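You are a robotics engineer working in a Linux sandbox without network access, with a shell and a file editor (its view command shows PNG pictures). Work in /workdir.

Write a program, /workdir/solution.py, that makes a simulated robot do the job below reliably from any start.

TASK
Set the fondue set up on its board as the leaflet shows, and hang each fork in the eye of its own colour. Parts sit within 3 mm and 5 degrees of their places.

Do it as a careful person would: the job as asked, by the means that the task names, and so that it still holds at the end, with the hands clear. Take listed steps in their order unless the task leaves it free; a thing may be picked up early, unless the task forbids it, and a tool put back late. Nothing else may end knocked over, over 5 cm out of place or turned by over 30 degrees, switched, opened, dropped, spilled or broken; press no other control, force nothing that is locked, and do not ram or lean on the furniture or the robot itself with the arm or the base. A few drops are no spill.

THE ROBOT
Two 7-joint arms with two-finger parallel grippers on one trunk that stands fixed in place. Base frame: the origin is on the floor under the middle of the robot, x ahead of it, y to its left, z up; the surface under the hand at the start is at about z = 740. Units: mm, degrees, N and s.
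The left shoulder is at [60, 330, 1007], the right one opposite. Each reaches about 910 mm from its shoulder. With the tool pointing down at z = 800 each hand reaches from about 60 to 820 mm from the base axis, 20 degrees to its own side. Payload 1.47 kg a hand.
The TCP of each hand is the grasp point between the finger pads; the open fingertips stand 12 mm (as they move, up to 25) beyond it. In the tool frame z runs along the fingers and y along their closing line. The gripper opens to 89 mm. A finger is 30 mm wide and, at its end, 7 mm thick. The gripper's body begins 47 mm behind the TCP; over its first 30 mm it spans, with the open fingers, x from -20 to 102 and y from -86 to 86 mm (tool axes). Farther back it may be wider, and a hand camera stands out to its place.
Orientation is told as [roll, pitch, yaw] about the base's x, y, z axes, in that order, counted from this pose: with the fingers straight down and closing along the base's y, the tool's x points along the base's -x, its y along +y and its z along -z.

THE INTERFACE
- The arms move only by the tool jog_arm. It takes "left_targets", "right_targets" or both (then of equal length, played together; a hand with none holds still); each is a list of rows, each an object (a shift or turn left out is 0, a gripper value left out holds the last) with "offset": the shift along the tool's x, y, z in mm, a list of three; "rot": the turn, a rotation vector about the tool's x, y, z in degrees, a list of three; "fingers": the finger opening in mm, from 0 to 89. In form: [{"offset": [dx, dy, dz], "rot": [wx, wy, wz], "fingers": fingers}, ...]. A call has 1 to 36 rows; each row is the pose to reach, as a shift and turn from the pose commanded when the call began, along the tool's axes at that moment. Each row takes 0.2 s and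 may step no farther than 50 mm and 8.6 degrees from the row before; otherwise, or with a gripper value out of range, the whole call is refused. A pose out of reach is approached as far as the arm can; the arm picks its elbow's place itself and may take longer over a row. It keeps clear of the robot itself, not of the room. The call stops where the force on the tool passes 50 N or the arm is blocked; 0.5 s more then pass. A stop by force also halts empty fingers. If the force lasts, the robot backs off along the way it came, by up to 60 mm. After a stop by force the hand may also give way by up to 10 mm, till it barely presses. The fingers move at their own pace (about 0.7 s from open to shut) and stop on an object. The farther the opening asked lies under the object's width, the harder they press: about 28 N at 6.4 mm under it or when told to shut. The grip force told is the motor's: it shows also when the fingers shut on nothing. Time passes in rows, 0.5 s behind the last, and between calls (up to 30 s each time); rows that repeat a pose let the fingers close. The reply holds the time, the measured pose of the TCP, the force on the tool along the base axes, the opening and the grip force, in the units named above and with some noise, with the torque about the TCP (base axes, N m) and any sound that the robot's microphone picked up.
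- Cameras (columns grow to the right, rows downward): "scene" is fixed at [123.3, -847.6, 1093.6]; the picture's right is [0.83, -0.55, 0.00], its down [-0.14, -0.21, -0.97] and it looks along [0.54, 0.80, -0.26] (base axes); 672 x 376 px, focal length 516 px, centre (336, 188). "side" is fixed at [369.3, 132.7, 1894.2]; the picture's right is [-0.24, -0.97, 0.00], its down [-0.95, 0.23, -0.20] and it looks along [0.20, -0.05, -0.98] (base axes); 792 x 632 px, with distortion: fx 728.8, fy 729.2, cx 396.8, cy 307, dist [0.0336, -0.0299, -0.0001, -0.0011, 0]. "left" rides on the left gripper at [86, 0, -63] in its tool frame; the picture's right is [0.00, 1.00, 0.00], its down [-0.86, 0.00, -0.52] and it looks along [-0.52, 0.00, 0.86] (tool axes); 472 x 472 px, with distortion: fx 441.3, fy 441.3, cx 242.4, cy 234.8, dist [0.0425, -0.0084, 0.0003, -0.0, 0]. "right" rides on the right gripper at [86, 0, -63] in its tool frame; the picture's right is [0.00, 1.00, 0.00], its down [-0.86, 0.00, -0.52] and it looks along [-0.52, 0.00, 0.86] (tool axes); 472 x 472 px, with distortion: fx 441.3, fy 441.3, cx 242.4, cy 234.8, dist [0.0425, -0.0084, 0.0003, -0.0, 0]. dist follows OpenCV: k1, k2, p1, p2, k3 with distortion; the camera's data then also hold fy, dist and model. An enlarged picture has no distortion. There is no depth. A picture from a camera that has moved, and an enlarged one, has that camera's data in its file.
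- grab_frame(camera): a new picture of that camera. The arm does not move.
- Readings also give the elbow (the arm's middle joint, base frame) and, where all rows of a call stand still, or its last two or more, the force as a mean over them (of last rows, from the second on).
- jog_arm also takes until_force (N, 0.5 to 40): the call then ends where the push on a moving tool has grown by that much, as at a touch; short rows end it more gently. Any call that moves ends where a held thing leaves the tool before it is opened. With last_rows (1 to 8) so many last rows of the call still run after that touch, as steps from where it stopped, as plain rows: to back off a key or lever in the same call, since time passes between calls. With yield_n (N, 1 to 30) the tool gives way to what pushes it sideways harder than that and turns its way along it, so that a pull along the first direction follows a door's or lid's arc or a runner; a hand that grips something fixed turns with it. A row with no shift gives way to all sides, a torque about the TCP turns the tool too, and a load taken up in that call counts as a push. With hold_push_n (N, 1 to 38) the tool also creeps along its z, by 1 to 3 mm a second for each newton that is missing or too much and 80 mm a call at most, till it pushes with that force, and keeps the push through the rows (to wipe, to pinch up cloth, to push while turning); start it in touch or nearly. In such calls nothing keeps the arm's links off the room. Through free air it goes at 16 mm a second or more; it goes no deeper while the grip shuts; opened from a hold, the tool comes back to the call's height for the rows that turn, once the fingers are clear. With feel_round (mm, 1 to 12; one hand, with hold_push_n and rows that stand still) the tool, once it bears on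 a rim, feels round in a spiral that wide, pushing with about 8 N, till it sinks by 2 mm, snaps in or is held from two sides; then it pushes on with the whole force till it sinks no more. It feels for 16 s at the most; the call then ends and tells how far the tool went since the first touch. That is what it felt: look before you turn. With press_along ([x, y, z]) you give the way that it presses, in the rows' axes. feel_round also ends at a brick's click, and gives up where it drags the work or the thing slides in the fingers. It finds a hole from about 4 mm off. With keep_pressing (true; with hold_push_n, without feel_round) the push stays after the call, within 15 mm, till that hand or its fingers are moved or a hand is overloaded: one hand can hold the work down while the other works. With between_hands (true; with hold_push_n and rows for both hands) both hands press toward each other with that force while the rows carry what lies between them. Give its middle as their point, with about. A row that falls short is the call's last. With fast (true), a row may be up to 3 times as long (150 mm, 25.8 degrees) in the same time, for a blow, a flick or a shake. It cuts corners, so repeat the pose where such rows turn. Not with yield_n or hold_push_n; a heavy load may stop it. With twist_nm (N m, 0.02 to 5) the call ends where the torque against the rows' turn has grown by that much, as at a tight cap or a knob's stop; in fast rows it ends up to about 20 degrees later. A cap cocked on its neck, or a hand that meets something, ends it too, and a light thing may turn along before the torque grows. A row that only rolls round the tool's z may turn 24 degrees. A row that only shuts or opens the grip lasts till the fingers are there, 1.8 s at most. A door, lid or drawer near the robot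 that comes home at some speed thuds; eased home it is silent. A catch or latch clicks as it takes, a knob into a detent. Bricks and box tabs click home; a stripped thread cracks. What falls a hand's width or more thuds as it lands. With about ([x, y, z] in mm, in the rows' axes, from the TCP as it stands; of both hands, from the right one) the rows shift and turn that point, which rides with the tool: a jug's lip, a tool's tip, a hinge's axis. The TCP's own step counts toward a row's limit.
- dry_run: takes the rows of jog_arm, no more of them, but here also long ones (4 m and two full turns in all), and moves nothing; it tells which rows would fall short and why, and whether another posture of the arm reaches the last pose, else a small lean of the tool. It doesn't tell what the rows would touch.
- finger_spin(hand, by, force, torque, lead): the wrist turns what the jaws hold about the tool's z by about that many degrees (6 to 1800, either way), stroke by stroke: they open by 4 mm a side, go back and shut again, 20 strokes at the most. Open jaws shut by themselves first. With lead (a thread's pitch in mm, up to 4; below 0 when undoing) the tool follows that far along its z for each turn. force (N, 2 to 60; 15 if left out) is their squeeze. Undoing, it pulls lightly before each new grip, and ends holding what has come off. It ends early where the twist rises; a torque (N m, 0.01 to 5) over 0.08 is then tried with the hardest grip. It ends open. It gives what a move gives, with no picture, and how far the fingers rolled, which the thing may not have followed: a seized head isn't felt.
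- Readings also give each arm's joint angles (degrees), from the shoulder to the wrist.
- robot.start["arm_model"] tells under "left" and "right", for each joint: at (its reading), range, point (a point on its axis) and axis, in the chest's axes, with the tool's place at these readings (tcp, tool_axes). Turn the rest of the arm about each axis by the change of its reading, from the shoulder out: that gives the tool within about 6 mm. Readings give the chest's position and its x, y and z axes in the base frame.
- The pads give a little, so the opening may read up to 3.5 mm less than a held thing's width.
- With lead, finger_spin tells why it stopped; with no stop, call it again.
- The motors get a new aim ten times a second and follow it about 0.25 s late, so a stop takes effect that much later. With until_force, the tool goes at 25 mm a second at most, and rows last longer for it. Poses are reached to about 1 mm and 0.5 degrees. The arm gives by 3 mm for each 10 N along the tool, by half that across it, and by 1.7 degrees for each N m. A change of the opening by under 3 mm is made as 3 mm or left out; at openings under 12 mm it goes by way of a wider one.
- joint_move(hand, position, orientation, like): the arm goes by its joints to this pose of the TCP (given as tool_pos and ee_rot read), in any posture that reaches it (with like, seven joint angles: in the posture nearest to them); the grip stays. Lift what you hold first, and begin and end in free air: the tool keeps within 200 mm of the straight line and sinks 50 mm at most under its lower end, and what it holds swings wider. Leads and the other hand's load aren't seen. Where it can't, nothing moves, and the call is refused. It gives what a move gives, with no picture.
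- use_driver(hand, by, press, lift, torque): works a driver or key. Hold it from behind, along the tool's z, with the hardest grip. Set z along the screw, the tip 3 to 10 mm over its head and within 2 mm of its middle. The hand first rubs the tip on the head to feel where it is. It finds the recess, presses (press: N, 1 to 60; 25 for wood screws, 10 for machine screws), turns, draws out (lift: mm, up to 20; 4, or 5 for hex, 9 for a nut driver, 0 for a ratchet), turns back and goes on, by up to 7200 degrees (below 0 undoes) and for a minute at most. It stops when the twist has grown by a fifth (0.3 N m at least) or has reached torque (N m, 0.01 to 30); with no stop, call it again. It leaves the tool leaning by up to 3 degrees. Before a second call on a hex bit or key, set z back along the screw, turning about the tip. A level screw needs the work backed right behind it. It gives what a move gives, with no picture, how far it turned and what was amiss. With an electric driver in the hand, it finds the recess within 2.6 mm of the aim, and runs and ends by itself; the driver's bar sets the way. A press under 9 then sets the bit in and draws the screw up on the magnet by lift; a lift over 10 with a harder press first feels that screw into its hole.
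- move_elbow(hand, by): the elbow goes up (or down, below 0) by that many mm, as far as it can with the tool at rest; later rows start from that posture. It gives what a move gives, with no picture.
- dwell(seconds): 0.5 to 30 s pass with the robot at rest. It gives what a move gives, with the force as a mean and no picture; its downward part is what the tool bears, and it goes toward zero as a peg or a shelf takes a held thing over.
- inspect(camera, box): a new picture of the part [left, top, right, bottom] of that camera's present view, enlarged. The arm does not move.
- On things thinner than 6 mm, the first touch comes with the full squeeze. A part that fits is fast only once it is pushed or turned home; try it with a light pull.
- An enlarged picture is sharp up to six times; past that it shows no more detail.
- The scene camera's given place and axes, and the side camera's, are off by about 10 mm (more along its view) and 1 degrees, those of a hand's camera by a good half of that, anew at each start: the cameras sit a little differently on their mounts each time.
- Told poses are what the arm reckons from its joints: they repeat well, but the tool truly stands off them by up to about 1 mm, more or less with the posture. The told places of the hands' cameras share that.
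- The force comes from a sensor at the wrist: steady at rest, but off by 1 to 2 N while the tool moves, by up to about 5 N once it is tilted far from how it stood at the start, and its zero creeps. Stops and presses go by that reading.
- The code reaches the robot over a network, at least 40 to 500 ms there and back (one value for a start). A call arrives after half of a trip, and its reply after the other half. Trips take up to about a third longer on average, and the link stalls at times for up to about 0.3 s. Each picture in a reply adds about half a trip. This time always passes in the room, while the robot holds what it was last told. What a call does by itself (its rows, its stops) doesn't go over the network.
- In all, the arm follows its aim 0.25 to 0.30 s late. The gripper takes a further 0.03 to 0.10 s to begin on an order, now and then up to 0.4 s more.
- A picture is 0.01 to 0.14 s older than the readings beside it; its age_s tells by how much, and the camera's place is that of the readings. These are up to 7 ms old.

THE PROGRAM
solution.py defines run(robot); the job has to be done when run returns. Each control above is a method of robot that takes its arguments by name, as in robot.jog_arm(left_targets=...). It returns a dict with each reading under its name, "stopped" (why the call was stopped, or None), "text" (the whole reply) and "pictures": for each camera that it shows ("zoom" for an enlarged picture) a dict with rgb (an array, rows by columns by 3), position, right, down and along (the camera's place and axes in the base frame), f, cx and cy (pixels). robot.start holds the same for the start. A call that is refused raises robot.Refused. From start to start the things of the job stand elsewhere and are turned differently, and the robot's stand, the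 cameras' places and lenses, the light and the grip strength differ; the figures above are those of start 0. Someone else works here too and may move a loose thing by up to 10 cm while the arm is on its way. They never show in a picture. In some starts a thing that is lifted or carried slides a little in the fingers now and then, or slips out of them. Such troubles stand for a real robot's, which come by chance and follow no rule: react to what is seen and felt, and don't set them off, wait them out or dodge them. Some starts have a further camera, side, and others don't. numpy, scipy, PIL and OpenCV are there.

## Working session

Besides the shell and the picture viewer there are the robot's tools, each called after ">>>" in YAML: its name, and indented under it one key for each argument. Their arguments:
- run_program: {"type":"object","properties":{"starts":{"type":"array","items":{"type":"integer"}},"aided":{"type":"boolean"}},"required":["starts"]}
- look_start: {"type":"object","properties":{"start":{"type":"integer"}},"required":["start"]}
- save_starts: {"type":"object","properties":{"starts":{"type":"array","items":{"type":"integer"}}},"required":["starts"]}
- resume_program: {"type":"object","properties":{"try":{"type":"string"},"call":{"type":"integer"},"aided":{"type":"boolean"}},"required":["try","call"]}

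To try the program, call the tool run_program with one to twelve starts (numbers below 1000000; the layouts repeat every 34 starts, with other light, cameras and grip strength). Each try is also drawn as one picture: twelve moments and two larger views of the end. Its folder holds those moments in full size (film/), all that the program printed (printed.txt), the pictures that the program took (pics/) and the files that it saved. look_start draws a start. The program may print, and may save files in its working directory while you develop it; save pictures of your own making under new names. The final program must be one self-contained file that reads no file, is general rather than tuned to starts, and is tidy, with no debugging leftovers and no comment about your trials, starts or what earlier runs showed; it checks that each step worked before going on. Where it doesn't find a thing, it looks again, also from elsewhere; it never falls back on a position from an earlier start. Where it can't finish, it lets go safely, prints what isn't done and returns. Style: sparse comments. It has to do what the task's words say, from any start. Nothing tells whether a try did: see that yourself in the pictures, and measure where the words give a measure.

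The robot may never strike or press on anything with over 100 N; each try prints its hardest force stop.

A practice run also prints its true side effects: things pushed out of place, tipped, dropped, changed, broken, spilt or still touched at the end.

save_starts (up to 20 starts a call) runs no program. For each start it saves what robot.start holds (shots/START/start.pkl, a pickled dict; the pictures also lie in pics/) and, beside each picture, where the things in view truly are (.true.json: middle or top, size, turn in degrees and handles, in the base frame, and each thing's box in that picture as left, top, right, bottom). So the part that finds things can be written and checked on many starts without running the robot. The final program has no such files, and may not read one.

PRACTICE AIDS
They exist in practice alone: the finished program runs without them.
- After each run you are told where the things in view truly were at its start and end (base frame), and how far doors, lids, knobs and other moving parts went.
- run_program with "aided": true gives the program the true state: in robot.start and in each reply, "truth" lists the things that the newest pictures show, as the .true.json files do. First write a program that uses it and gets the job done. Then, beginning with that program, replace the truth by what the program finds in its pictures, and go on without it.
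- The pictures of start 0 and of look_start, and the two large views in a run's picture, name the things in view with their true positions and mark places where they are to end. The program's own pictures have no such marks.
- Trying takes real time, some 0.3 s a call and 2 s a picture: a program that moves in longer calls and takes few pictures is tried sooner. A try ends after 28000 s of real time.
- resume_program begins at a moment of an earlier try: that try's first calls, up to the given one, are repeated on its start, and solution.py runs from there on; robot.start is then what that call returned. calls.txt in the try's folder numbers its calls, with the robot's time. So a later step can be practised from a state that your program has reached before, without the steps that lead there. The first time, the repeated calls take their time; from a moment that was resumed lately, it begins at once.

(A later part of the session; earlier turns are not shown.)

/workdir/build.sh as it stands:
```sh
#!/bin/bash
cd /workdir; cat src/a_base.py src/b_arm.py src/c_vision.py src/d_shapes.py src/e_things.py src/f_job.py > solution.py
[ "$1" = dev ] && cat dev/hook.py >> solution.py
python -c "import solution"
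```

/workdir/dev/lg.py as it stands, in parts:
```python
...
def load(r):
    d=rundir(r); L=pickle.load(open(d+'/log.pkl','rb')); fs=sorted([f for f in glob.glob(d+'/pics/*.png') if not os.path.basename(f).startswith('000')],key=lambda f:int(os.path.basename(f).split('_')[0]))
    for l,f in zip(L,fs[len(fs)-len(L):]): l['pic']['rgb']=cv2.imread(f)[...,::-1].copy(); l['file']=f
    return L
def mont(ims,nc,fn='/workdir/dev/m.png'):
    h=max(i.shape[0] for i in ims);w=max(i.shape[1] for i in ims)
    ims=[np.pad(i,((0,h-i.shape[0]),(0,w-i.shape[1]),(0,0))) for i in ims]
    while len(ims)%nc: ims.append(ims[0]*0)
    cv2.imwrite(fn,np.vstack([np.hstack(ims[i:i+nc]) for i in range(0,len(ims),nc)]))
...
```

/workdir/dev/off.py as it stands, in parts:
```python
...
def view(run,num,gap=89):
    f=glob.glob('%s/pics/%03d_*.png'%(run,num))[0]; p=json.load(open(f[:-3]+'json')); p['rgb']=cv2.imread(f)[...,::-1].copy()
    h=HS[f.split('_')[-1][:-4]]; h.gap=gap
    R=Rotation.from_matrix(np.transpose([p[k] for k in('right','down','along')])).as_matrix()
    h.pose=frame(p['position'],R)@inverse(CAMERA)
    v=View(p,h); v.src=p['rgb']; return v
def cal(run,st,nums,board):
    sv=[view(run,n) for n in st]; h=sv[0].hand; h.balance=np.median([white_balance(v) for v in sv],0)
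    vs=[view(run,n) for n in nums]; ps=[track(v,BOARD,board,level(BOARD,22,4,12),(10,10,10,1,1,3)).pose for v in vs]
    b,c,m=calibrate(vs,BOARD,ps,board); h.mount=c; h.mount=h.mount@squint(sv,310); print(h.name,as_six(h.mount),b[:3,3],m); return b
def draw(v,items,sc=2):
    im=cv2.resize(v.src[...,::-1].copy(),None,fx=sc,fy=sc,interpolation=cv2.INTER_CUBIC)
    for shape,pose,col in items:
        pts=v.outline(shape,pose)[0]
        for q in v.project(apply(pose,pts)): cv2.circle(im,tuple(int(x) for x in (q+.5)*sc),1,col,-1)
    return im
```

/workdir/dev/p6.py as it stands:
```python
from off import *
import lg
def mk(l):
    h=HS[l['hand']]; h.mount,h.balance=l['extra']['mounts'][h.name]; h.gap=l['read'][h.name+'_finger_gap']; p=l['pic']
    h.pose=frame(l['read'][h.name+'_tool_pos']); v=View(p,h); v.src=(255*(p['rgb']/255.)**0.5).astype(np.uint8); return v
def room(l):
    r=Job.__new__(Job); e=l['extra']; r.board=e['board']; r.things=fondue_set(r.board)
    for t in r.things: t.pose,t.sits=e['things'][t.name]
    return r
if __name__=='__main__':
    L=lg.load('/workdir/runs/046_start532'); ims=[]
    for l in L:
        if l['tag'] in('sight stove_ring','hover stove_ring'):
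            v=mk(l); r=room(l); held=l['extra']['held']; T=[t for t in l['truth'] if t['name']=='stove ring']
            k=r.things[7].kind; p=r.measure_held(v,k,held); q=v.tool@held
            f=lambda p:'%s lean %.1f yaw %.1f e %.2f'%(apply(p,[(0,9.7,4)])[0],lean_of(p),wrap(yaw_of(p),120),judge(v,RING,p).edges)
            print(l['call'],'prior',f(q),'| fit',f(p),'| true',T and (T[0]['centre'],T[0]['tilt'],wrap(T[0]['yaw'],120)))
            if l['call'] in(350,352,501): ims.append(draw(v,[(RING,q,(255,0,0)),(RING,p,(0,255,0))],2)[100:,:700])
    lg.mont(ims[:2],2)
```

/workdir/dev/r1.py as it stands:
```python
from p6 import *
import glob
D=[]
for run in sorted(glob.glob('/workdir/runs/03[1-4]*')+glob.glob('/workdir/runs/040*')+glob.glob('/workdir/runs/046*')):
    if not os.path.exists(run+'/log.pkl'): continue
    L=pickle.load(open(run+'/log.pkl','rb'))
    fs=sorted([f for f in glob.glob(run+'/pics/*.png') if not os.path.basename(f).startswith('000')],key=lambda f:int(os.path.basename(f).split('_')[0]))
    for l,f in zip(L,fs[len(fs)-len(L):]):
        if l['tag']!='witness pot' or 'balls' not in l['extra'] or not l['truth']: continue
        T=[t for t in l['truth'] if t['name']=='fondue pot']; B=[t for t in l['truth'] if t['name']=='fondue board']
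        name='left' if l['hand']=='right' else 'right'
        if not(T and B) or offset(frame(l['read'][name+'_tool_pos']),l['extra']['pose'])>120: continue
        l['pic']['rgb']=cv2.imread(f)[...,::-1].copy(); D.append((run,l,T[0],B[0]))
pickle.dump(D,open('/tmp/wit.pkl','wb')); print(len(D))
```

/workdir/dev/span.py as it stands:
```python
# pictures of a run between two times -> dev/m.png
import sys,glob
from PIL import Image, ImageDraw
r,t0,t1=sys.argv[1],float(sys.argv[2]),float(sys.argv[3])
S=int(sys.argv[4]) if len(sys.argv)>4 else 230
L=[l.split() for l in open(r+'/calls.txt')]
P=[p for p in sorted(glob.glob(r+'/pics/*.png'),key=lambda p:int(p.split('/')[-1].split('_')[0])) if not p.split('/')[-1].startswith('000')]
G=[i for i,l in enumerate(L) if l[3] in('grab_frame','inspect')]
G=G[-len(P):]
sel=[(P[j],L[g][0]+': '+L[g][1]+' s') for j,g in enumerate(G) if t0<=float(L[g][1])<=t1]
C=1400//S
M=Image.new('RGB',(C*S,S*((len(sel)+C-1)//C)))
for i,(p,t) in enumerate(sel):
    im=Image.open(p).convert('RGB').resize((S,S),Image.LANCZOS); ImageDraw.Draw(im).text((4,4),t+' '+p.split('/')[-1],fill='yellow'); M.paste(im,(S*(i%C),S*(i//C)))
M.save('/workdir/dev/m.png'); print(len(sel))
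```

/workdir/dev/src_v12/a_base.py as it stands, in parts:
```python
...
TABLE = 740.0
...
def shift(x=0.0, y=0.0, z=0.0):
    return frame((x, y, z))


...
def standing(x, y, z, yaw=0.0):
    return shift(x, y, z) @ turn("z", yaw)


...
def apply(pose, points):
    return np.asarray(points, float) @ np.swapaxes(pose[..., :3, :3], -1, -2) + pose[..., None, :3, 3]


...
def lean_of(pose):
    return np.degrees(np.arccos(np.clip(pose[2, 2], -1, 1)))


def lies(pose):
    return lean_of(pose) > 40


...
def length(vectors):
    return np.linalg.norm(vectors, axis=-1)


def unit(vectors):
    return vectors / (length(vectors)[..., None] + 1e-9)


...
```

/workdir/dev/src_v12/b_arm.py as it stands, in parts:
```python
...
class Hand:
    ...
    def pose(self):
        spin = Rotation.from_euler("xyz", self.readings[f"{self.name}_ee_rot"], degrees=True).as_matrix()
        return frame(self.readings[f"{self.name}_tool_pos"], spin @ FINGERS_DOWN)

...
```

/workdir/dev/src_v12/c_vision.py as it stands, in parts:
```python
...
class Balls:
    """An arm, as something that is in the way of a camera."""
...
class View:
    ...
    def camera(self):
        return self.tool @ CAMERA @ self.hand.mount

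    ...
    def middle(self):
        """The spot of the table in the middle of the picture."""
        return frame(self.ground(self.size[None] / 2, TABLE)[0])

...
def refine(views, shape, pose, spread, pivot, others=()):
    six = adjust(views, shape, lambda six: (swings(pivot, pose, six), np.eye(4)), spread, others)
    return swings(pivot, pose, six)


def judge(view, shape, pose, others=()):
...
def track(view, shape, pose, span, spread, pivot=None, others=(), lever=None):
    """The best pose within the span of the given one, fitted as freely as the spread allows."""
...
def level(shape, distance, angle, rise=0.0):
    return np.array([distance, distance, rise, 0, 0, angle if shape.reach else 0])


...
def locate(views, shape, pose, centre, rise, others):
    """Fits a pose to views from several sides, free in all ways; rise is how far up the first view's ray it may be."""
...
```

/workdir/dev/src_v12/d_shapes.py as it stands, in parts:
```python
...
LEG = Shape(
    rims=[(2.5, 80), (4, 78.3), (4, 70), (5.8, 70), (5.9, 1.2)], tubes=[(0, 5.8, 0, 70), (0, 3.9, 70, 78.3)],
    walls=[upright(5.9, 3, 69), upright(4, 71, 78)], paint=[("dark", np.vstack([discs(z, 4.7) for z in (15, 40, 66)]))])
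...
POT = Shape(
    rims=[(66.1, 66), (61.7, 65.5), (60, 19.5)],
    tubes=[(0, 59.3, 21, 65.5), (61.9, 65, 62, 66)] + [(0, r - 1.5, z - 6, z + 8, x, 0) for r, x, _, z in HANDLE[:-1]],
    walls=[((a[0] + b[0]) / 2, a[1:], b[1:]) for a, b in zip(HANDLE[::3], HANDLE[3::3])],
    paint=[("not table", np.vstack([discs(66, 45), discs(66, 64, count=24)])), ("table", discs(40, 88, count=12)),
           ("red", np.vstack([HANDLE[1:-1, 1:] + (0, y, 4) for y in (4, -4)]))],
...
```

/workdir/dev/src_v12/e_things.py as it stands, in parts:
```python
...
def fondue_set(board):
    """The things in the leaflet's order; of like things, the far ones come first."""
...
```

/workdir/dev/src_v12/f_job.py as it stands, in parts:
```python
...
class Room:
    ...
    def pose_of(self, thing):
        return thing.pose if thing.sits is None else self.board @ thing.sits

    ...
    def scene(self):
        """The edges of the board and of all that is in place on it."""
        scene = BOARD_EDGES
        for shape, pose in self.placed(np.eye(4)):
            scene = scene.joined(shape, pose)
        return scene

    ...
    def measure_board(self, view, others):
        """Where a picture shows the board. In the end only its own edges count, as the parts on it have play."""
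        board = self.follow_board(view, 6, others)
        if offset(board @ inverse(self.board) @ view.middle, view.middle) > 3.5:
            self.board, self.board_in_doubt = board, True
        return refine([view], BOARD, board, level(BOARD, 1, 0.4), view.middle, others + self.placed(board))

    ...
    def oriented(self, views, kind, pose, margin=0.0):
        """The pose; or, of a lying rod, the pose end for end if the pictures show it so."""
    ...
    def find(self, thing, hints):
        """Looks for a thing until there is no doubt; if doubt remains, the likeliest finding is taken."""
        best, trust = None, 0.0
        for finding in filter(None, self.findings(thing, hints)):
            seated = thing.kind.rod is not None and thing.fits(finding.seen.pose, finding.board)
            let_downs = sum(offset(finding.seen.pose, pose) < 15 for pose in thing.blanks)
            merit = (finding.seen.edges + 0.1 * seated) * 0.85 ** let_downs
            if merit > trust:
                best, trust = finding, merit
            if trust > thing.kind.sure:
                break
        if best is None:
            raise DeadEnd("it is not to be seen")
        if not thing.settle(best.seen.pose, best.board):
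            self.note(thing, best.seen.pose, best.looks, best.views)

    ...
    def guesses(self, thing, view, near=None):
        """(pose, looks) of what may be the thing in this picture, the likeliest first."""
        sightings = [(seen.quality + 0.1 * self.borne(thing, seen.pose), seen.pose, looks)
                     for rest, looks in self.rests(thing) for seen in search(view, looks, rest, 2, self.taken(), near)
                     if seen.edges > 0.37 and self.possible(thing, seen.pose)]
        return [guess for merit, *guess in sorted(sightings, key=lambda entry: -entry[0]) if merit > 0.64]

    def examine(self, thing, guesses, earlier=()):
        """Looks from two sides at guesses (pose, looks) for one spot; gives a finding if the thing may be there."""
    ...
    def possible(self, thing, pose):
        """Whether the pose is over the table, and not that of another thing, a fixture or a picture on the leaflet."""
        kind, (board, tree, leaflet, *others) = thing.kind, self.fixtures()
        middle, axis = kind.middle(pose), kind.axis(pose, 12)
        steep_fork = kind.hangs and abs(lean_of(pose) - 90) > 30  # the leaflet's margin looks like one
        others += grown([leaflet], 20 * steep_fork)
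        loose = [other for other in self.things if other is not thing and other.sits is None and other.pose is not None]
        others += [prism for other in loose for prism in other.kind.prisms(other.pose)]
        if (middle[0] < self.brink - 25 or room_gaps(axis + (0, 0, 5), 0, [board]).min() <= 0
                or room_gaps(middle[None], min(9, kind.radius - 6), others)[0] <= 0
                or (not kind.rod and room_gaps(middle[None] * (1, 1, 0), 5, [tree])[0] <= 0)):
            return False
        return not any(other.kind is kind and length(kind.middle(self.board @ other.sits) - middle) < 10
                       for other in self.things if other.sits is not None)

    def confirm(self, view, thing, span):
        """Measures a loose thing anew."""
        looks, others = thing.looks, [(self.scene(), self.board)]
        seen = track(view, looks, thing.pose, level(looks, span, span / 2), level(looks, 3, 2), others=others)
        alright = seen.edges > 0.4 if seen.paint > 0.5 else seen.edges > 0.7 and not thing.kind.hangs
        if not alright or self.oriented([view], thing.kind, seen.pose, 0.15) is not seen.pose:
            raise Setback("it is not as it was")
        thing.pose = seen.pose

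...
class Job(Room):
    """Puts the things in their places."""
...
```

```bash
cd /workdir/dev; sed -i 's/^import glob/import glob,os,pickle/' r1.py; python r1.py; head -12 off.py; cat > r2.py <<'E'
from p6 import *
import pickle
np.set_printoptions(precision=2,suppress=True,linewidth=190)
D=pickle.load(open('/tmp/wit.pkl','rb'))
def tb(t): return standing(*t['centre'][:2],TABLE,t['yaw'])@shift(100)
rows=[]
for run,l,T,B in D:
    v=mk(l); r=room(l); pose=l['extra']['pose']; arm=[(Balls(l['extra']['balls']),np.eye(4))]; others=arm+[(r.scene(),r.board)]
    seen=judge(v,POT.bare,locate([v],POT.bare,pose,48,0,others),others)
    if seen.edges<.65: continue
    board=r.measure_board(v,arm+[(POT.bare,seen.pose)])
    ep=apply(seen.pose,[(30.2,0,34.5)])[0]-T['centre']; eb=apply(board,[(-62,0,0)])[0]-apply(tb(B),[(-62,0,0)])[0]; eb0=apply(r.board,[(-62,0,0)])[0]-apply(tb(B),[(-62,0,0)])[0]
    ray=unit(seen.pose[:3,3]+(0,0,50)-v.camera[:3,3]); side=unit(np.cross((0,0,1),ray)); up=np.cross(ray,side); Q=np.array([ray,side,up])
    print(run[-12:],l['hand'],'ray',ray,'pot',ep,'board',eb[:2],'known',eb0[:2],'ray/side/up',Q@(ep-eb),'tilt',T['tilt'],'%.1f'%lean_of(seen.pose))
    rows.append(np.r_[ep,eb[:2],eb0[:2],Q@(ep-eb),ray])
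A=np.array(rows); print(A.mean(0)); print(A.std(0))
E
python r2.py
```

```text
43
# offline views of an unaided run, with the cameras calibrated as the program does it
import sys,json,glob,cv2,numpy as np
sys.path.insert(0,'/workdir')
import solution as S
from solution import *
np.set_printoptions(precision=1,suppress=True,linewidth=190)
class H:
    def __init__(s,n): s.name=n; s.mount=np.eye(4); s.balance=np.ones(3,np.float32); s.gap=89; s.pose=np.eye(4)
HS={n:H(n) for n in('left','right')}
def view(run,num,gap=89):
    f=glob.glob('%s/pics/%03d_*.png'%(run,num))[0]; p=json.load(open(f[:-3]+'json')); p['rgb']=cv2.imread(f)[...,::-1].copy()
    h=HS[f.split('_')[-1][:-4]]; h.gap=gap
031_start106 right ray [ 0.45  0.38 -0.81] pot [ 0.27  0.11 -0.3 ] board [-0.2  -0.55] known [-0.6  -1.08] ray/side/up [0.7  0.2  0.46] tilt 0 0.4
031_start107 right ray [ 0.51  0.29 -0.81] pot [-0.75  0.06  0.66] board [ 0.24 -0.57] known [-0.57 -0.57] ray/side/up [-0.86  1.03 -0.05] tilt 1 1.0
031_start108 right ray [ 0.4   0.44 -0.81] pot [-1.5   2.58 -0.41] board [-0.6   2.73] known [0.39 0.67] ray/side/up [-0.1   0.57 -0.83] tilt 3 3.5
031_start109 right ray [ 0.44  0.4  -0.8 ] pot [ 0.49  0.34 -0.18] board [-0.12  0.34] known [-0.73 -0.03] ray/side/up [ 0.42 -0.41  0.26] tilt 1 0.9
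031_start110 right ray [ 0.54  0.25 -0.8 ] pot [0.41 1.06 0.35] board [1.03 0.56] known [0.26 0.43] ray/side/up [-0.5   0.72 -0.07] tilt 1 0.6
031_start111 right ray [ 0.52  0.28 -0.81] pot [ 0.21 -0.9  -1.26] board [-0.79 -1.24] known [-1.5   0.23] ray/side/up [ 1.63 -0.16  0.1 ] tilt 1 0.8
032_start112 right ray [ 0.53  0.28 -0.8 ] pot [ 0.87  0.2  -0.72] board [-0.4 -0.3] known [-0.48 -0.02] ray/side/up [ 1.39 -0.15  0.66] tilt 1 0.6
032_start113 right ray [ 0.53  0.29 -0.8 ] pot [0.15 1.73 0.04] board [0.08 1.39] known [-0.34  0.04] ray/side/up [0.11 0.26 0.2 ] tilt 1 0.7
032_start114 right ray [ 0.39  0.43 -0.82] pot [-1.41  0.66 -1.1 ] board [-1.62  0.24] known [-0.07 -0.44] ray/side/up [ 1.16  0.13 -0.27] tilt 0 0.5
032_start115 right ray [ 0.34  0.46 -0.82] pot [-0.2  -0.04 -0.22] board [-0.49  0.06] known [ 0.24 -0.08] ray/side/up [ 0.23 -0.3  -0.05] tilt 0 0.7
032_start116 right ray [ 0.48  0.32 -0.82] pot [-1.06 -1.01  1.33] board [-0.66 -0.74] known [-0.99 -1.07] ray/side/up [-1.36  0.01  0.37] tilt 1 0.9
032_start117 right ray [ 0.46  0.36 -0.81] pot [-1.75  1.49 -0.33] board [-1.36  1.15] known [-0.35  0.36] ray/side/up [ 0.2   0.5  -0.28] tilt 2 1.7
033_start113 right ray [ 0.53  0.28 -0.8 ] pot [-0.12  2.02  0.64] board [0.02 1.67] known [-0.28 -0.01] ray/side/up [-0.49  0.38  0.42] tilt 1 0.7
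033_start118 right ray [ 0.51  0.31 -0.8 ] pot [-1.03  0.03 -0.42] board [-1.1  -1.39] known [-0.04 -0.63] ray/side/up [0.81 1.17 0.39] tilt 1 0.7
033_start119 right ray [ 0.48  0.34 -0.81] pot [-1.    0.05 -0.98] board [-0.74 -0.4 ] known [0.15 0.56] ray/side/up [ 0.82  0.51 -0.53] tilt 1 1.1
033_start120 right ray [ 0.06  0.54 -0.84] pot [ 0.41  0.35 -1.23] board [ 0.46 -0.55] known [-0.54 -1.5 ] ray/side/up [1.51 0.15 0.07] tilt 1 1.5
033_start121 right ray [ 0.47  0.35 -0.81] pot [ 0.43  0.31 -0.52] board [0.12 0.1 ] known [ 0.06 -0.03] ray/side/up [ 0.64 -0.02 -0.01] tilt 1 1.1
033_start122 right ray [ 0.49  0.32 -0.81] pot [-0.33  0.61  0.15] board [-0.54 -0.33] known [-0.01 -0.41] ray/side/up [0.28 0.67 0.65] tilt 1 0.5
033_start123 right ray [ 0.43  0.4  -0.81] pot [-0.24 -0.8  -1.03] board [-1.01 -0.89] known [-0.46 -0.59] ray/side/up [ 1.2  -0.46 -0.09] tilt 1 1.0
033_start124 right ray [ 0.21  0.44 -0.87] pot [ 0.5   1.35 -0.68] board [-0.89 -0.42] known [0.18 0.79] ray/side/up [ 1.66 -0.5   1.59] tilt 6 5.4
034_start125 right ray [ 0.49  0.33 -0.81] pot [ 0.06 -0.13 -0.94] board [-0.05 -0.49] known [ 0.14 -0.36] ray/side/up [ 0.93  0.23 -0.32] tilt 1 1.1
034_start126 right ray [ 0.29  0.5  -0.82] pot [-0.6  -0.84 -0.7 ] board [-1.23 -1.44] known [-0.57  0.33] ray/side/up [ 1.05 -0.25  0.28] tilt 0 0.8
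034_start127 right ray [ 0.29  0.5  -0.81] pot [ 0.34  0.79 -1.58] board [-0.43 -0.35] known [0.15 0.27] ray/side/up [ 2.09 -0.09  0.19] tilt 1 1.1
034_start128 right ray [ 0.42  0.4  -0.81] pot [ 0.49  0.99 -0.66] board [ 0.08 -0.02] known [ 0.36 -0.33] ray/side/up [1.12 0.44 0.42] tilt 1 0.7
034_start129 right ray [ 0.03  0.54 -0.84] pot [-2.14 -6.36  8.28] board [ 0.51 -1.1 ] known [-0.98 -0.61] ray/side/up [-9.89  2.33 -0.04] tilt 0 4.1
034_start130 right ray [ 0.55  0.25 -0.8 ] pot [-0.8   0.26 -0.16] board [-2.78  0.59] known [-0.21  0.26] ray/side/up [ 1.12 -1.13  1.23] tilt 0 0.4
034_start131 right ray [ 0.36  0.45 -0.82] pot [-0.22 -0.63 -0.12] board [-0.3 -0.5] known [0.29 0.02] ray/side/up [ 0.07 -0.14 -0.11] tilt 1 0.8
034_start132 right ray [ 0.46  0.35 -0.82] pot [ 0.1   1.14 -1.07] board [-0.21  1.08] known [0.2  0.52] ray/side/up [ 1.04 -0.15 -0.38] tilt 0 0.5
040_start133 right ray [ 0.4   0.44 -0.8 ] pot [ 1.24  1.31 -1.25] board [0.78 1.31] known [-1.03  0.09] ray/side/up [ 1.19 -0.34 -0.5 ] tilt 0 0.9
040_start136 right ray [ 0.44  0.41 -0.8 ] pot [ 0.36 -0.01 -0.04] board [ 0.34 -0.56] known [-0.14 -0.5 ] ray/side/up [0.26 0.39 0.28] tilt 1 1.1
040_start137 right ray [ 0.46  0.35 -0.81] pot [ 0.98  0.42 -0.35] board [ 1.57 -0.89] known [ 0.83 -0.41] ray/side/up [0.48 1.4  0.06] tilt 1 0.8
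046_start527 right ray [ 0.5   0.35 -0.79] pot [-0.35  0.09 -1.29] board [-1.39 -0.07] known [0.02 0.27] ray/side/up [ 1.59 -0.47 -0.04] tilt 1 0.5
046_start527 right ray [ 0.5   0.35 -0.79] pot [-0.32  0.08 -0.63] board [-1.14 -0.12] known [0.02 0.27] ray/side/up [ 0.98 -0.31  0.23] tilt 1 1.1
046_start527 left ray [ 0.59 -0.09 -0.8 ] pot [ 0.86 -0.05 -1.08] board [0.37 0.31] known [0.02 0.27] ray/side/up [ 1.19 -0.28 -0.21] tilt 1 1.1
046_start527 left ray [ 0.61 -0.24 -0.75] pot [ 12.5   -8.83 -10.91] board [-2.6   0.05] known [0.02 0.27] ray/side/up [19.61 -2.64  5.86] tilt 0 39.5
046_start532 right ray [ 0.21  0.43 -0.88] pot [-0.38 -0.64  0.37] board [-0.55 -1.02] known [-0.5   0.34] ray/side/up [-0.13  0.01  0.54] tilt 8 7.6
046_start532 right ray [ 0.1   0.49 -0.87] pot [ 0.2  -1.31 -1.11] board [-0.53 -1.72] known [-0.5   0.34] ray/side/up [ 1.24 -0.63 -0.08] tilt 6 5.4
046_start532 left ray [-0.05 -0.54 -0.84] pot [-0.56  0.3  -1.2 ] board [-0.49  0.57] known [-0.5   0.34] ray/side/up [ 1.16 -0.05 -0.42] tilt 1 1.1
046_start532 left ray [ 0.19 -0.43 -0.88] pot [-0.44 -0.49 -0.7 ] board [-0.87  0.03] known [-0.5   0.34] ray/side/up [0.92 0.18 0.24] tilt 7 7.3
046_start638 right ray [ 0.52  0.3  -0.8 ] pot [-1.31  0.15 -1.29] board [-1.61  0.27] known [-0.52 -0.77] ray/side/up [ 1.15 -0.26 -0.61] tilt 1 1.2
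046_start638 right ray [ 0.52  0.29 -0.8 ] pot [-1.84  0.62 -1.19] board [-1.37  0.43] known [-0.52 -0.77] ray/side/up [ 0.76  0.4  -0.96] tilt 1 1.1
046_start638 right ray [ 0.52  0.3  -0.8 ] pot [-1.09  1.15 -1.21] board [-1.2   0.49] known [-0.52 -0.77] ray/side/up [ 1.23  0.52 -0.39] tilt 1 1.1
[ 0.03 -0.04 -0.6  -0.52 -0.05 -0.24 -0.09  0.92  0.08  0.2   0.41  0.31 -0.81]
[2.1  1.9  2.19 0.86 0.89 0.45 0.52 3.41 0.73 1.01 0.15 0.23 0.02]
```

```bash
cd /workdir/dev; cat > r3.py <<'E'
from p6 import *
import pickle
np.set_printoptions(precision=2,suppress=True,linewidth=190)
D=pickle.load(open('/tmp/wit.pkl','rb'))
def tb(t): return standing(*t['centre'][:2],TABLE,t['yaw'])@shift(100)
V={'now':POT.rims,'a':[(65.95,66),(61.55,65.5),(59.85,19.5)],'b':[(65.9,66),(61.7,65.5),(60,19.5)],'c':[(66.1,66),(61.4,65.5),(60,19.5)],'d':[(66.1,66),(61.7,65.5),(59.5,19.5)],'e':[(65.85,66),(61.45,65.5),(59.75,19.5)]}
rows={k:[] for k in V}
for run,l,T,B in D:
    v=mk(l); r=room(l); pose=l['extra']['pose']; arm=[(Balls(l['extra']['balls']),np.eye(4))]; others=arm+[(r.scene(),r.board)]
    p0=locate([v],POT.bare,pose,48,0,others)
    if length(apply(p0,[(30.2,0,34.5)])[0]-T['centre'])>4.5: continue
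    board=r.measure_board(v,arm+[(POT.bare,p0)]); eb=apply(board,[(-62,0,0)])[0]-apply(tb(B),[(-62,0,0)])[0]
    for k,rims in V.items():
        sh=replace(POT.bare,rims=rims); p=refine([v],sh,p0,(3,)*6,p0@shift(z=48),others)
        ep=apply(p,[(30.2,0,34.5)])[0]-T['centre']
        rows[k].append(np.r_[ep-eb,judge(v,sh,p,others).edges])
for k,A in rows.items(): print(k,len(A),np.mean(A,0),np.std(A,0))
E
python r3.py; sed -n 20,96p ../src/c_vision.py
```

```text
now 40 [ 0.21  0.32 -0.43  0.84] [0.57 0.51 0.62 0.06]
a 40 [-0.03  0.15  0.03  0.84] [0.58 0.48 0.62 0.06]
b 40 [ 0.12  0.3  -0.28  0.84] [0.57 0.48 0.63 0.06]
c 40 [ 0.12  0.24 -0.13  0.84] [0.58 0.49 0.59 0.06]
d 40 [-0.17 -0.02  0.11  0.84] [0.57 0.48 0.66 0.06]
e 40 [-0.19  0.02  0.33  0.84] [0.6  0.47 0.61 0.06]
    angles = 2 * np.pi * (np.arange(count) + 0.5) / count
    return np.c_[x + radius * np.cos(angles), y + radius * np.sin(angles), np.full(count, z)]


def segment(a, b, count):
    return np.array(a) + np.subtract(b, a) * ((np.arange(count) + 0.5) / count)[:, None]


def flanks(core, along, radius, eye):
    """The two outlines of a round rod with these points and directions of its core."""
    across = np.cross(along, eye - core)
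    share = radius / np.maximum(length(across), radius)[:, None]
    front = core + radius * share * np.cross(unit(across), along)
    return [front + side * radius * np.sqrt(1 - share ** 2) * unit(across) for side in (1, -1)]


@dataclass
class Shape:
    """What a thing looks like, in its own frame."""

    rims: list = field(default_factory=list)  # (radius, z, x, y) of circles about z
    lines: list = field(default_factory=list)  # (from, to)
    tubes: list = field(default_factory=list)  # (inner, outer, low, high, x, y) of solids that hide things
    walls: list = field(default_factory=list)  # (radius, from, to) of cylinders, which are seen in profile
    paint: list = field(default_factory=list)  # (colour, points); the first patch is centred, and leads a search
    reach: float = 0.0  # how far out the features lie that show its turn; 0 if it is round
    period: float = 360.0
    contrast: float = 1.0  # the share of its edges that can be expected to show

    @cached_property
    def bare(self):
        """The same without the ground round it."""
        return replace(self, paint=[patch for patch in self.paint if patch[0] not in ("table", "ground")])

    def joined(self, other, pose):
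        """The edges of this shape with those of another that stands upright at the pose."""
        def at(middle):
            return apply(pose, [(*(middle or (0, 0)), 0)])[0, :2]

        up = pose[2, 3]
        return Shape(
            self.rims + [(radius, z + up, *at(middle)) for radius, z, *middle in other.rims],
            self.lines + [apply(pose, line) for line in other.lines],
            self.tubes + [(a, b, low + up, high + up, *at(middle)) for a, b, low, high, *middle in other.tubes],
            self.walls + [(radius, *apply(pose, ends)) for radius, *ends in other.walls],
            reach=self.reach)

    def hides(self, points, eye):
        behind = np.zeros(len(points), bool)
        rays = eye - points
        rise = np.where(np.abs(rays[:, 2]) < 1e-6, 1e-6, rays[:, 2])
        for inner, outer, low, high, *middle in self.tubes:
            ends = np.clip((np.array([[low + 0.3], [high - 0.3]]) - points[:, 2]) / rise, 0, 1)
            near, far = ends.min(0), ends.max(0)
            start, step = points[:, :2] - (middle or (0, 0)), rays[:, :2]
            closest = np.clip(-(start * step).sum(1) / ((step ** 2).sum(1) + 1e-9), near, far)
            radii = [length(start + step * share[:, None]) for share in (closest, near, far)]
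            behind |= (far > near) & (radii[0] < outer - 0.15) & (np.maximum(radii[1], radii[2]) > inner + 0.15)
        return behind

    def outline(self, eye, spacing):
        """Points on the edges that are seen from the eye, and the edges' directions there."""
        lines, points, tangents = list(self.lines), [], []
        for radius, z, *middle in self.rims:
            count = int(np.clip(2 * np.pi * radius / spacing, 12, 120))
            points.append(circle(radius, z, count, *middle))
            tangents.append(np.cross((0, 0, 1), circle(1, 0, count)))
        for radius, *ends in self.walls:
            lines += flanks(np.array(ends), unit(np.subtract(*ends)), radius, eye)
        for a, b in lines:
            way = np.subtract(b, a)
            seen = length(np.cross(way, unit(eye - a)))
            points.append(segment(a, b, int(np.clip(seen / spacing, 1, 30))))
            tangents.append(np.tile(unit(way), (len(points[-1]), 1)))
        points, tangents = np.vstack(points), np.vstack(tangents)
        visible = ~self.hides(points, eye)
        return points[visible], tangents[visible]
```

```bash
cd /workdir; sed -i 's/rims=\[(66.1, 66), (61.7, 65.5), (60, 19.5)\]/rims=[(66.1, 66), (61.7, 65.5), (59.6, 19.5)]/' src/d_shapes.py; grep -n "66.1" src/d_shapes.py; python dev/span.py runs/053_start765 355 800 175; head -3 runs/053_start765/calls.txt
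```

```text
85:    rims=[(66.1, 66), (61.7, 65.5), (59.6, 19.5)],
58
1 3.3 s joint_move
2 6.6 s joint_move
3 8.0 s jog_arm
```

View /workdir/dev/m.png

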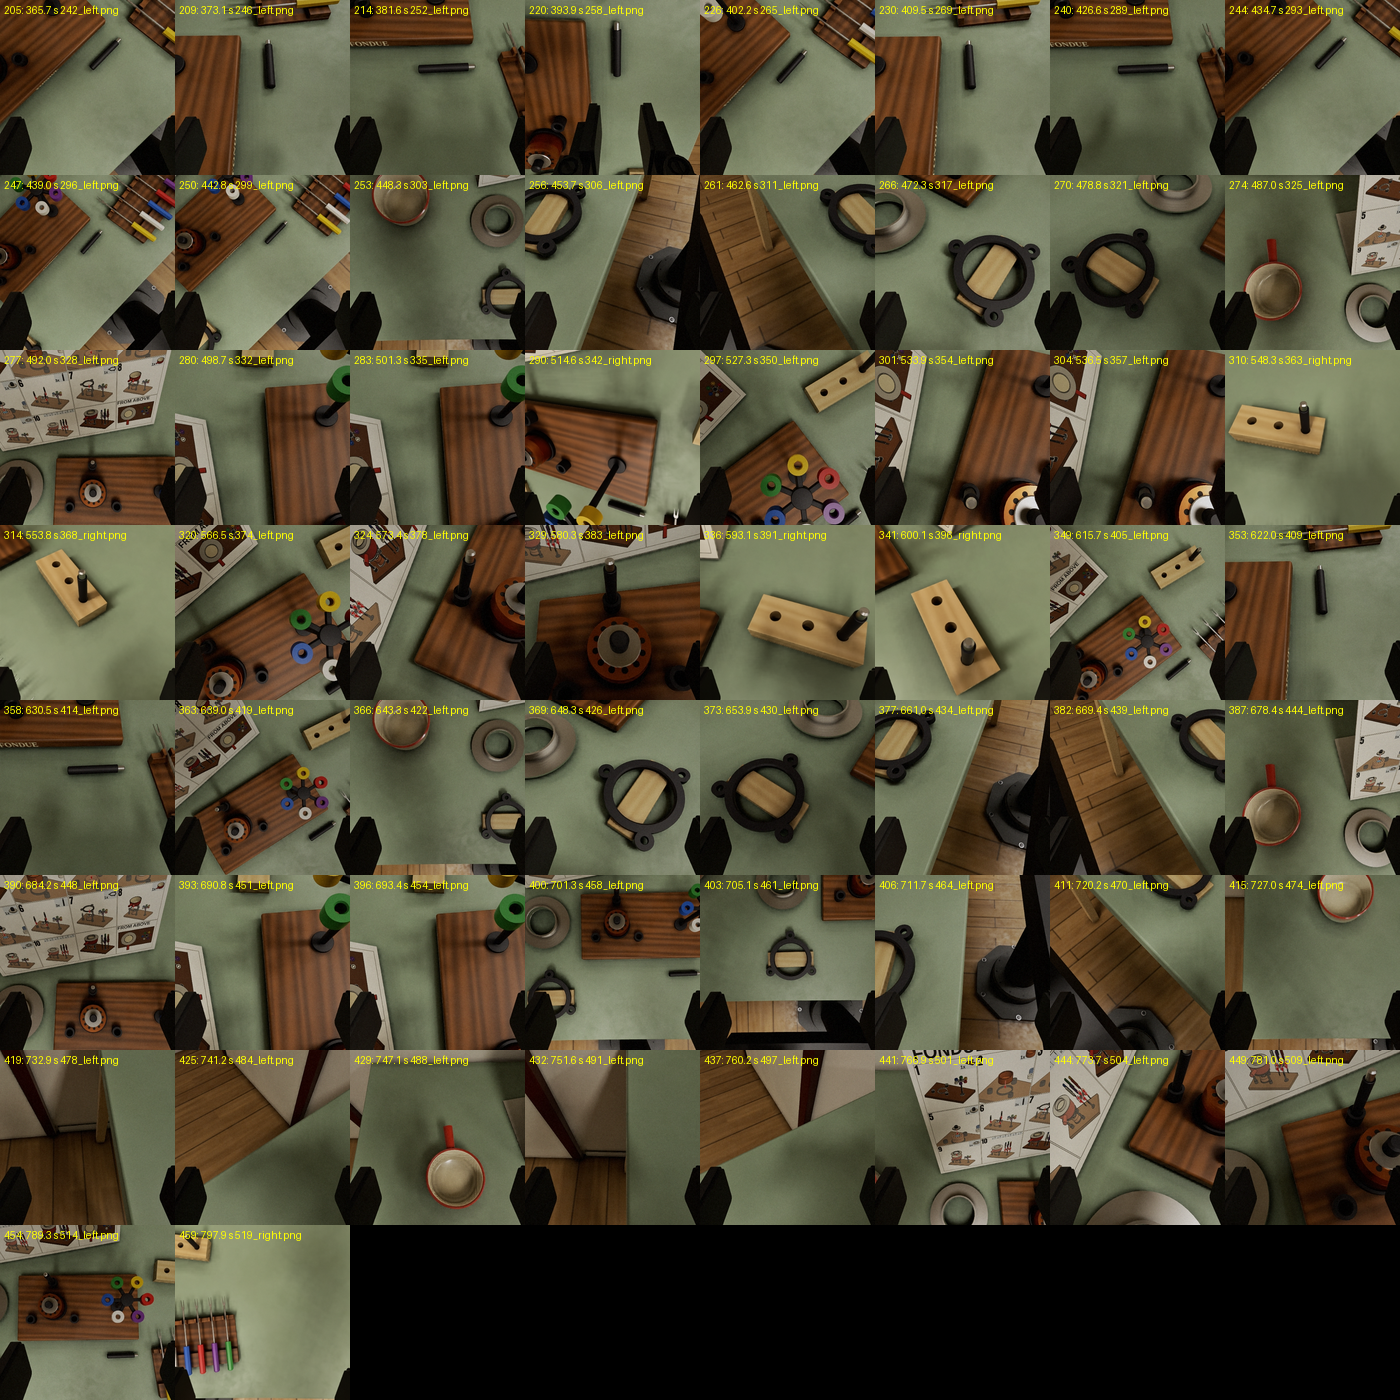

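```bash
cd /workdir; sed -n 12,60p dev/off.py; python dev/span.py runs/053_start765 797 1060 175; sed -n 195,232p runs/053_start765/calls.txt | tr '\n' ';'; cat runs/053_start765/pics/258_left.json
```

```text
    h=HS[f.split('_')[-1][:-4]]; h.gap=gap
    R=Rotation.from_matrix(np.transpose([p[k] for k in('right','down','along')])).as_matrix()
    h.pose=frame(p['position'],R)@inverse(CAMERA)
    v=View(p,h); v.src=p['rgb']; return v
def cal(run,st,nums,board):
    sv=[view(run,n) for n in st]; h=sv[0].hand; h.balance=np.median([white_balance(v) for v in sv],0)
    vs=[view(run,n) for n in nums]; ps=[track(v,BOARD,board,level(BOARD,22,4,12),(10,10,10,1,1,3)).pose for v in vs]
    b,c,m=calibrate(vs,BOARD,ps,board); h.mount=c; h.mount=h.mount@squint(sv,310); print(h.name,as_six(h.mount),b[:3,3],m); return b
def draw(v,items,sc=2):
    im=cv2.resize(v.src[...,::-1].copy(),None,fx=sc,fy=sc,interpolation=cv2.INTER_CUBIC)
    for shape,pose,col in items:
        pts=v.outline(shape,pose)[0]
        for q in v.project(apply(pose,pts)): cv2.circle(im,tuple(int(x) for x in (q+.5)*sc),1,col,-1)
    return im
38
195 348.0 s jog_arm;196 353.2 s jog_arm;197 354.8 s dwell;198 355.9 s jog_arm;199 358.3 s jog_arm;200 359.9 s joint_move;201 361.3 s joint_move;202 362.7 s joint_move;203 364.2 s joint_move;204 365.6 s jog_arm;205 365.7 s grab_frame;206 369.9 s joint_move;207 371.5 s joint_move;208 373.0 s jog_arm;209 373.1 s grab_frame;210 374.4 s jog_arm;211 377.3 s joint_move;212 380.0 s joint_move;213 381.5 s jog_arm;214 381.6 s grab_frame;215 386.5 s jog_arm;216 389.1 s joint_move;217 391.1 s joint_move;218 392.6 s jog_arm;219 393.8 s jog_arm;220 393.9 s grab_frame;221 396.4 s jog_arm;222 397.9 s joint_move;223 399.5 s joint_move;224 400.7 s jog_arm;225 402.1 s jog_arm;226 402.2 s grab_frame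;227 405.9 s joint_move;228 408.0 s joint_move;229 409.4 s jog_arm;230 409.5 s grab_frame;231 410.9 s jog_arm;232 413.9 s joint_move;{"position": [455.0, -163.2, 972.4], "right": [-0.9994, -0.0336, -0.001], "down": [-0.0293, 0.8545, 0.5187], "along": [-0.0165, 0.5184, -0.855], "f": 441.3, "cx": 242.4, "cy": 234.8, "fy": 441.3, "dist": [0.0425, -0.0084, 0.0003, -0.0, 0], "model": "radial", "age_s": 0.028}
```

View /workdir/dev/m.png

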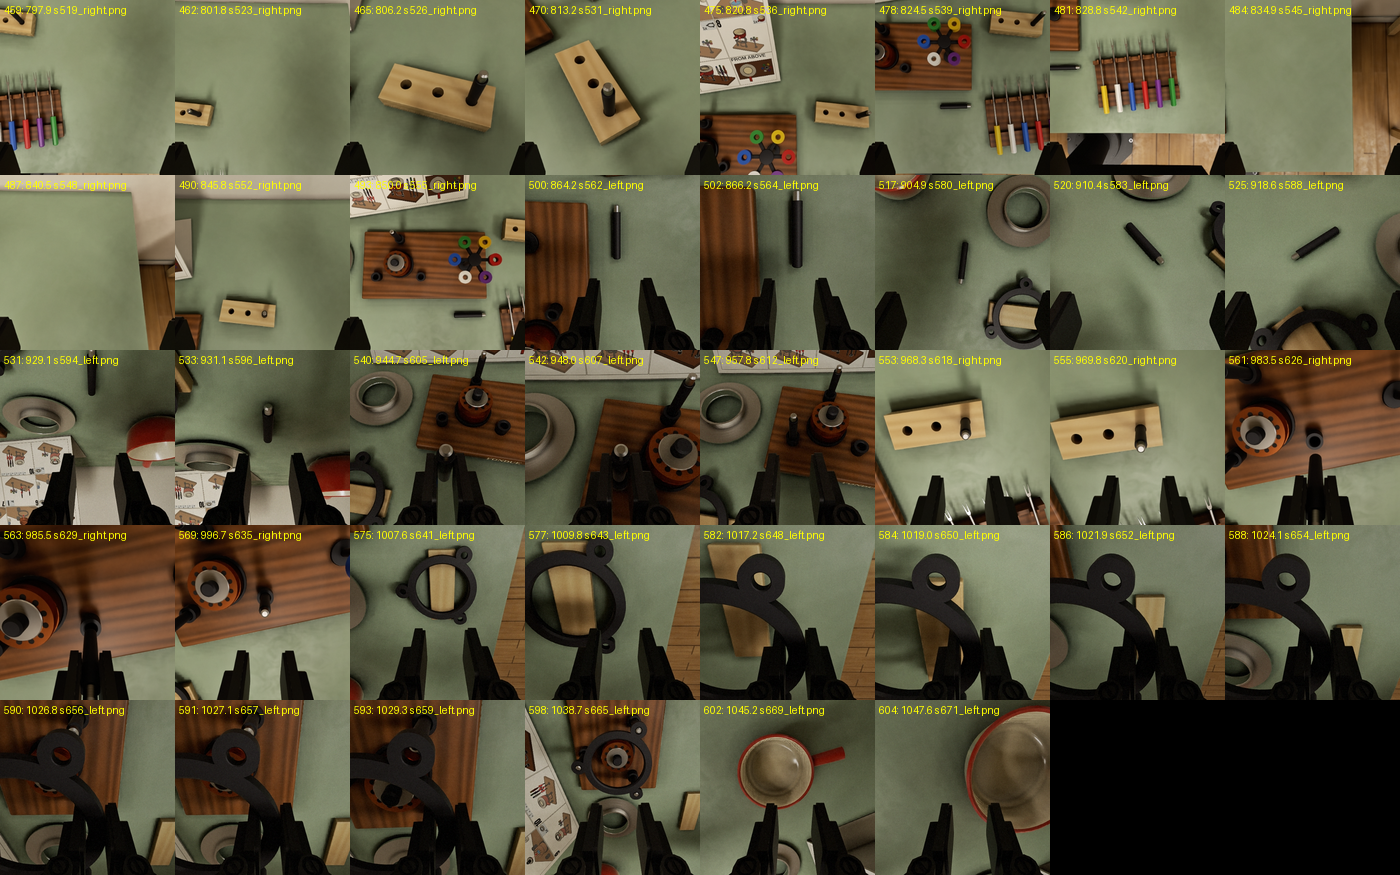

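```bash
cd /workdir; ./build.sh; ls runs/053_start765/pics | grep png | head -24 | tr '\n' ' '; cat > dev/r4.py <<'E'
from off import *
import lg
np.set_printoptions(precision=2,suppress=True,linewidth=190)
run='/workdir/runs/053_start765'
fs=sorted([f for f in glob.glob(run+'/pics/*.png') if '000_' not in f]); N=[(int(f.split('/')[-1][:3]),f.split('_')[-1][:-4]) for f in fs]
B=standing(579,37,TABLE,-90)@shift(100)
for h in('left','right'):
    n=[k for k,x in N if x==h]; b=cal(run,n[:4],n[4:9],B)
r=Job.__new__(Job); r.board=b; r.things=fondue_set(b); r.brink=282; r.surveyed=True; r.leaflet=standing(740,30,TABLE,0); r.hands=[]
for t in r.things[:5]: t.sits=t.place
t=r.things[5]; k=t.kind
for nums in ((242,246,252),(265,269,289),(405,409,414)):
    V=[view(run,n) for n in nums]; g=r.guesses(t,V[0]); print([(k.middle(p).round(),round(lean_of(p))) for p,_ in g])
    it=iter(V[1:]); r.view_of=lambda *a,**kw:next(it)
    here=[x for x in g if length(k.middle(x[0])-k.middle(g[0][0]))<30]
    f=r.examine(t,here,[V[0]]); print(nums,f and (f.seen.edges,f.seen.paint,f.seen.pose[:3,3],f.seen.pose[:3,2]))
    if nums[0]==242: F=f
for n in (258,562):
    v=view(run,n,28); looks=F.looks; s=track(v,looks,F.seen.pose,level(looks,12,6),level(looks,3,2),others=[(r.scene(),b)])
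    print(n,s.edges,s.paint,s.pose[:3,3],s.pose[:3,2],r.oriented([v],k,s.pose,.15) is s.pose)
    ims=[draw(v,[(LEG,F.seen.pose,(255,0,0)),(LEG,s.pose,(0,255,0))],3)[:700,400:1100]] if n==258 else ims+[draw(v,[(LEG,s.pose,(0,255,0))],3)[:700,400:1100]]
lg.mont(ims,2)
E
cd dev; python r4.py
```

```text
000_left.png 000_right.png 000_scene.png 000_side.png 005_left.png 009_left.png 012_left.png 016_left.png 021_right.png 025_right.png 028_right.png 032_right.png 036_right.png 040_right.png 044_right.png 048_right.png 052_right.png 060_left.png 064_left.png 068_left.png 072_left.png 076_left.png 081_left.png 083_left.png left [-3.21  4.74 -1.72 -0.45 -0.24  0.26] [580.14 -64.18 740.  ] 0.3833912339398781
right [-1.   -8.66  5.82 -0.01  0.17 -0.56] [580.06 -62.49 740.  ] 0.4011787321123907
[(array([455., -72., 746.]), 90), (array([454., -73., 746.]), 90), (array([451., -67., 766.]), 90), (array([451., -71., 766.]), 90)]
(242, 246, 252) (np.float64(0.5565543702472979), np.float64(0.8968772755728828), array([450.91, -39.02, 746.  ]), array([ 0.04, -1.  ,  0.  ]))
[(array([455., -73., 746.]), 90), (array([456., -73., 746.]), 90), (array([452., -69., 766.]), 90), (array([453., -74., 766.]), 90)]
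(265, 269, 289) (np.float64(0.5422464882710823), np.float64(0.9587145977550082), array([450.9 , -38.79, 746.  ]), array([ 0.04, -1.  ,  0.  ]))
[(array([458., -75., 746.]), 90), (array([ 663., -271.,  780.]), 0), (array([458., -84., 746.]), 90), (array([461., -73., 766.]), 90), (array([463., -77., 766.]), 90)]
(405, 409, 414) (np.float64(0.5058240094551902), np.float64(0.9690450297461616), array([450.87, -38.85, 746.  ]), array([ 0.04, -1.  ,  0.  ]))
258 0.4303255661269902 1.0 [451.76 -39.48 746.  ] [ 0.04 -1.    0.  ] True
562 0.5264767100134208 1.0 [455.27 -38.83 746.  ] [ 0.03 -1.    0.  ] True
```

View /workdir/dev/m.png

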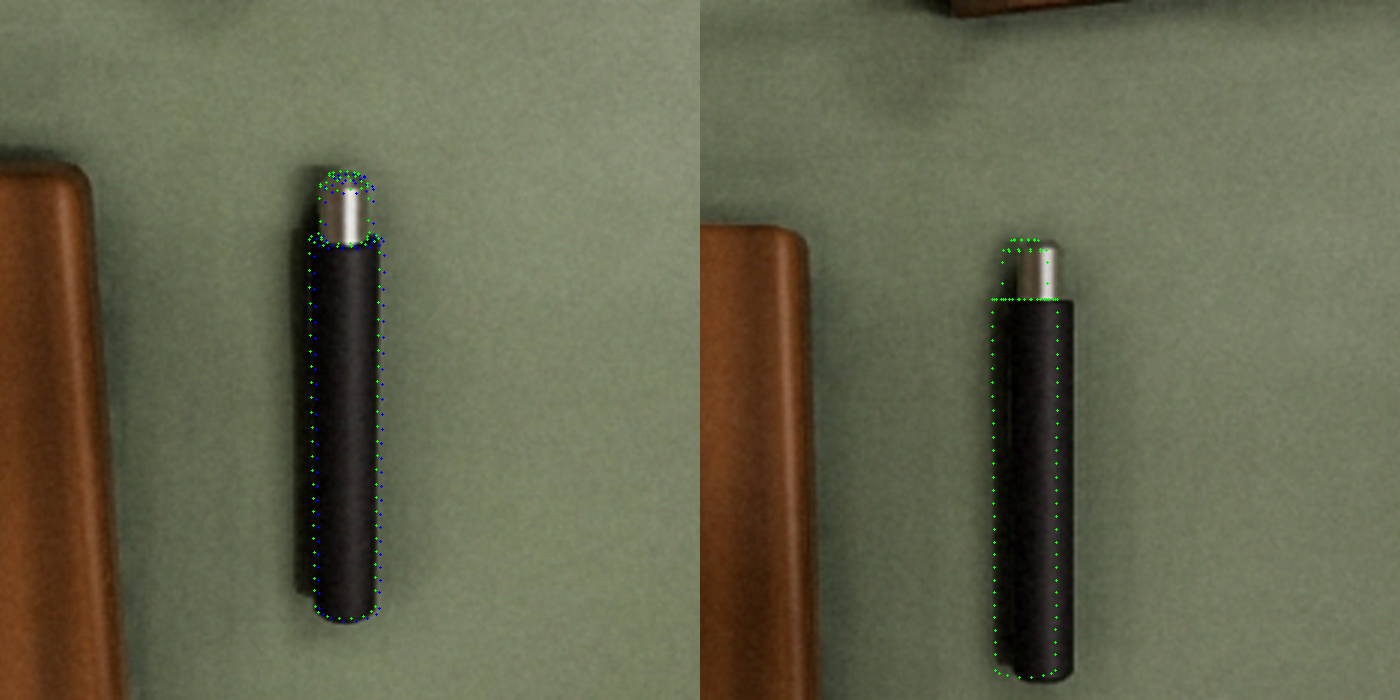

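```bash
cd /workdir; python - <<'E'
p='src/f_job.py'; s=open(p).read()
def rep(a,b):
    global s
    assert s.count(a)==1,a; s=s.replace(a,b)
rep('''        alright = seen.edges > 0.4 if seen.paint > 0.5 else seen.edges > 0.7 and not thing.kind.hangs
''','''        needed = min(0.4, 1.32 - seen.paint) if seen.paint > 0.5 else 1 if thing.kind.hangs else 0.7
''')
rep("if not alright or self.oriented(","if seen.edges < needed or self.oriented(")
rep("* 0.85 ** let_downs","* 0.85 ** max(let_downs - 1, 0)")
rep('''        return not any(other.kind is kind and length(kind.middle(self.board @ other.sits) - middle) < 10
                       for other in self.things if other.sits is not None)
''','''        twins = [self.pose_of(other) for other in self.things if other.kind is kind and other is not thing]
        return all(length(kind.middle(twin) - middle) > (10 if lies(pose) else 24) for twin in twins if twin is not None)
''')
open(p,'w').write(s)
E
awk 'length>120' src/*.py; grep -n "def lies" -A3 src/*.py; python dev/span.py runs/053_start769 100 700 140
```

```text
        return all(length(kind.middle(twin) - middle) > (10 if lies(pose) else 24) for twin in twins if twin is not None)
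src/a_base.py:94:def lies(pose):
src/a_base.py-95-    return lean_of(pose) > 40
src/a_base.py-96-
src/a_base.py-97-
71
```

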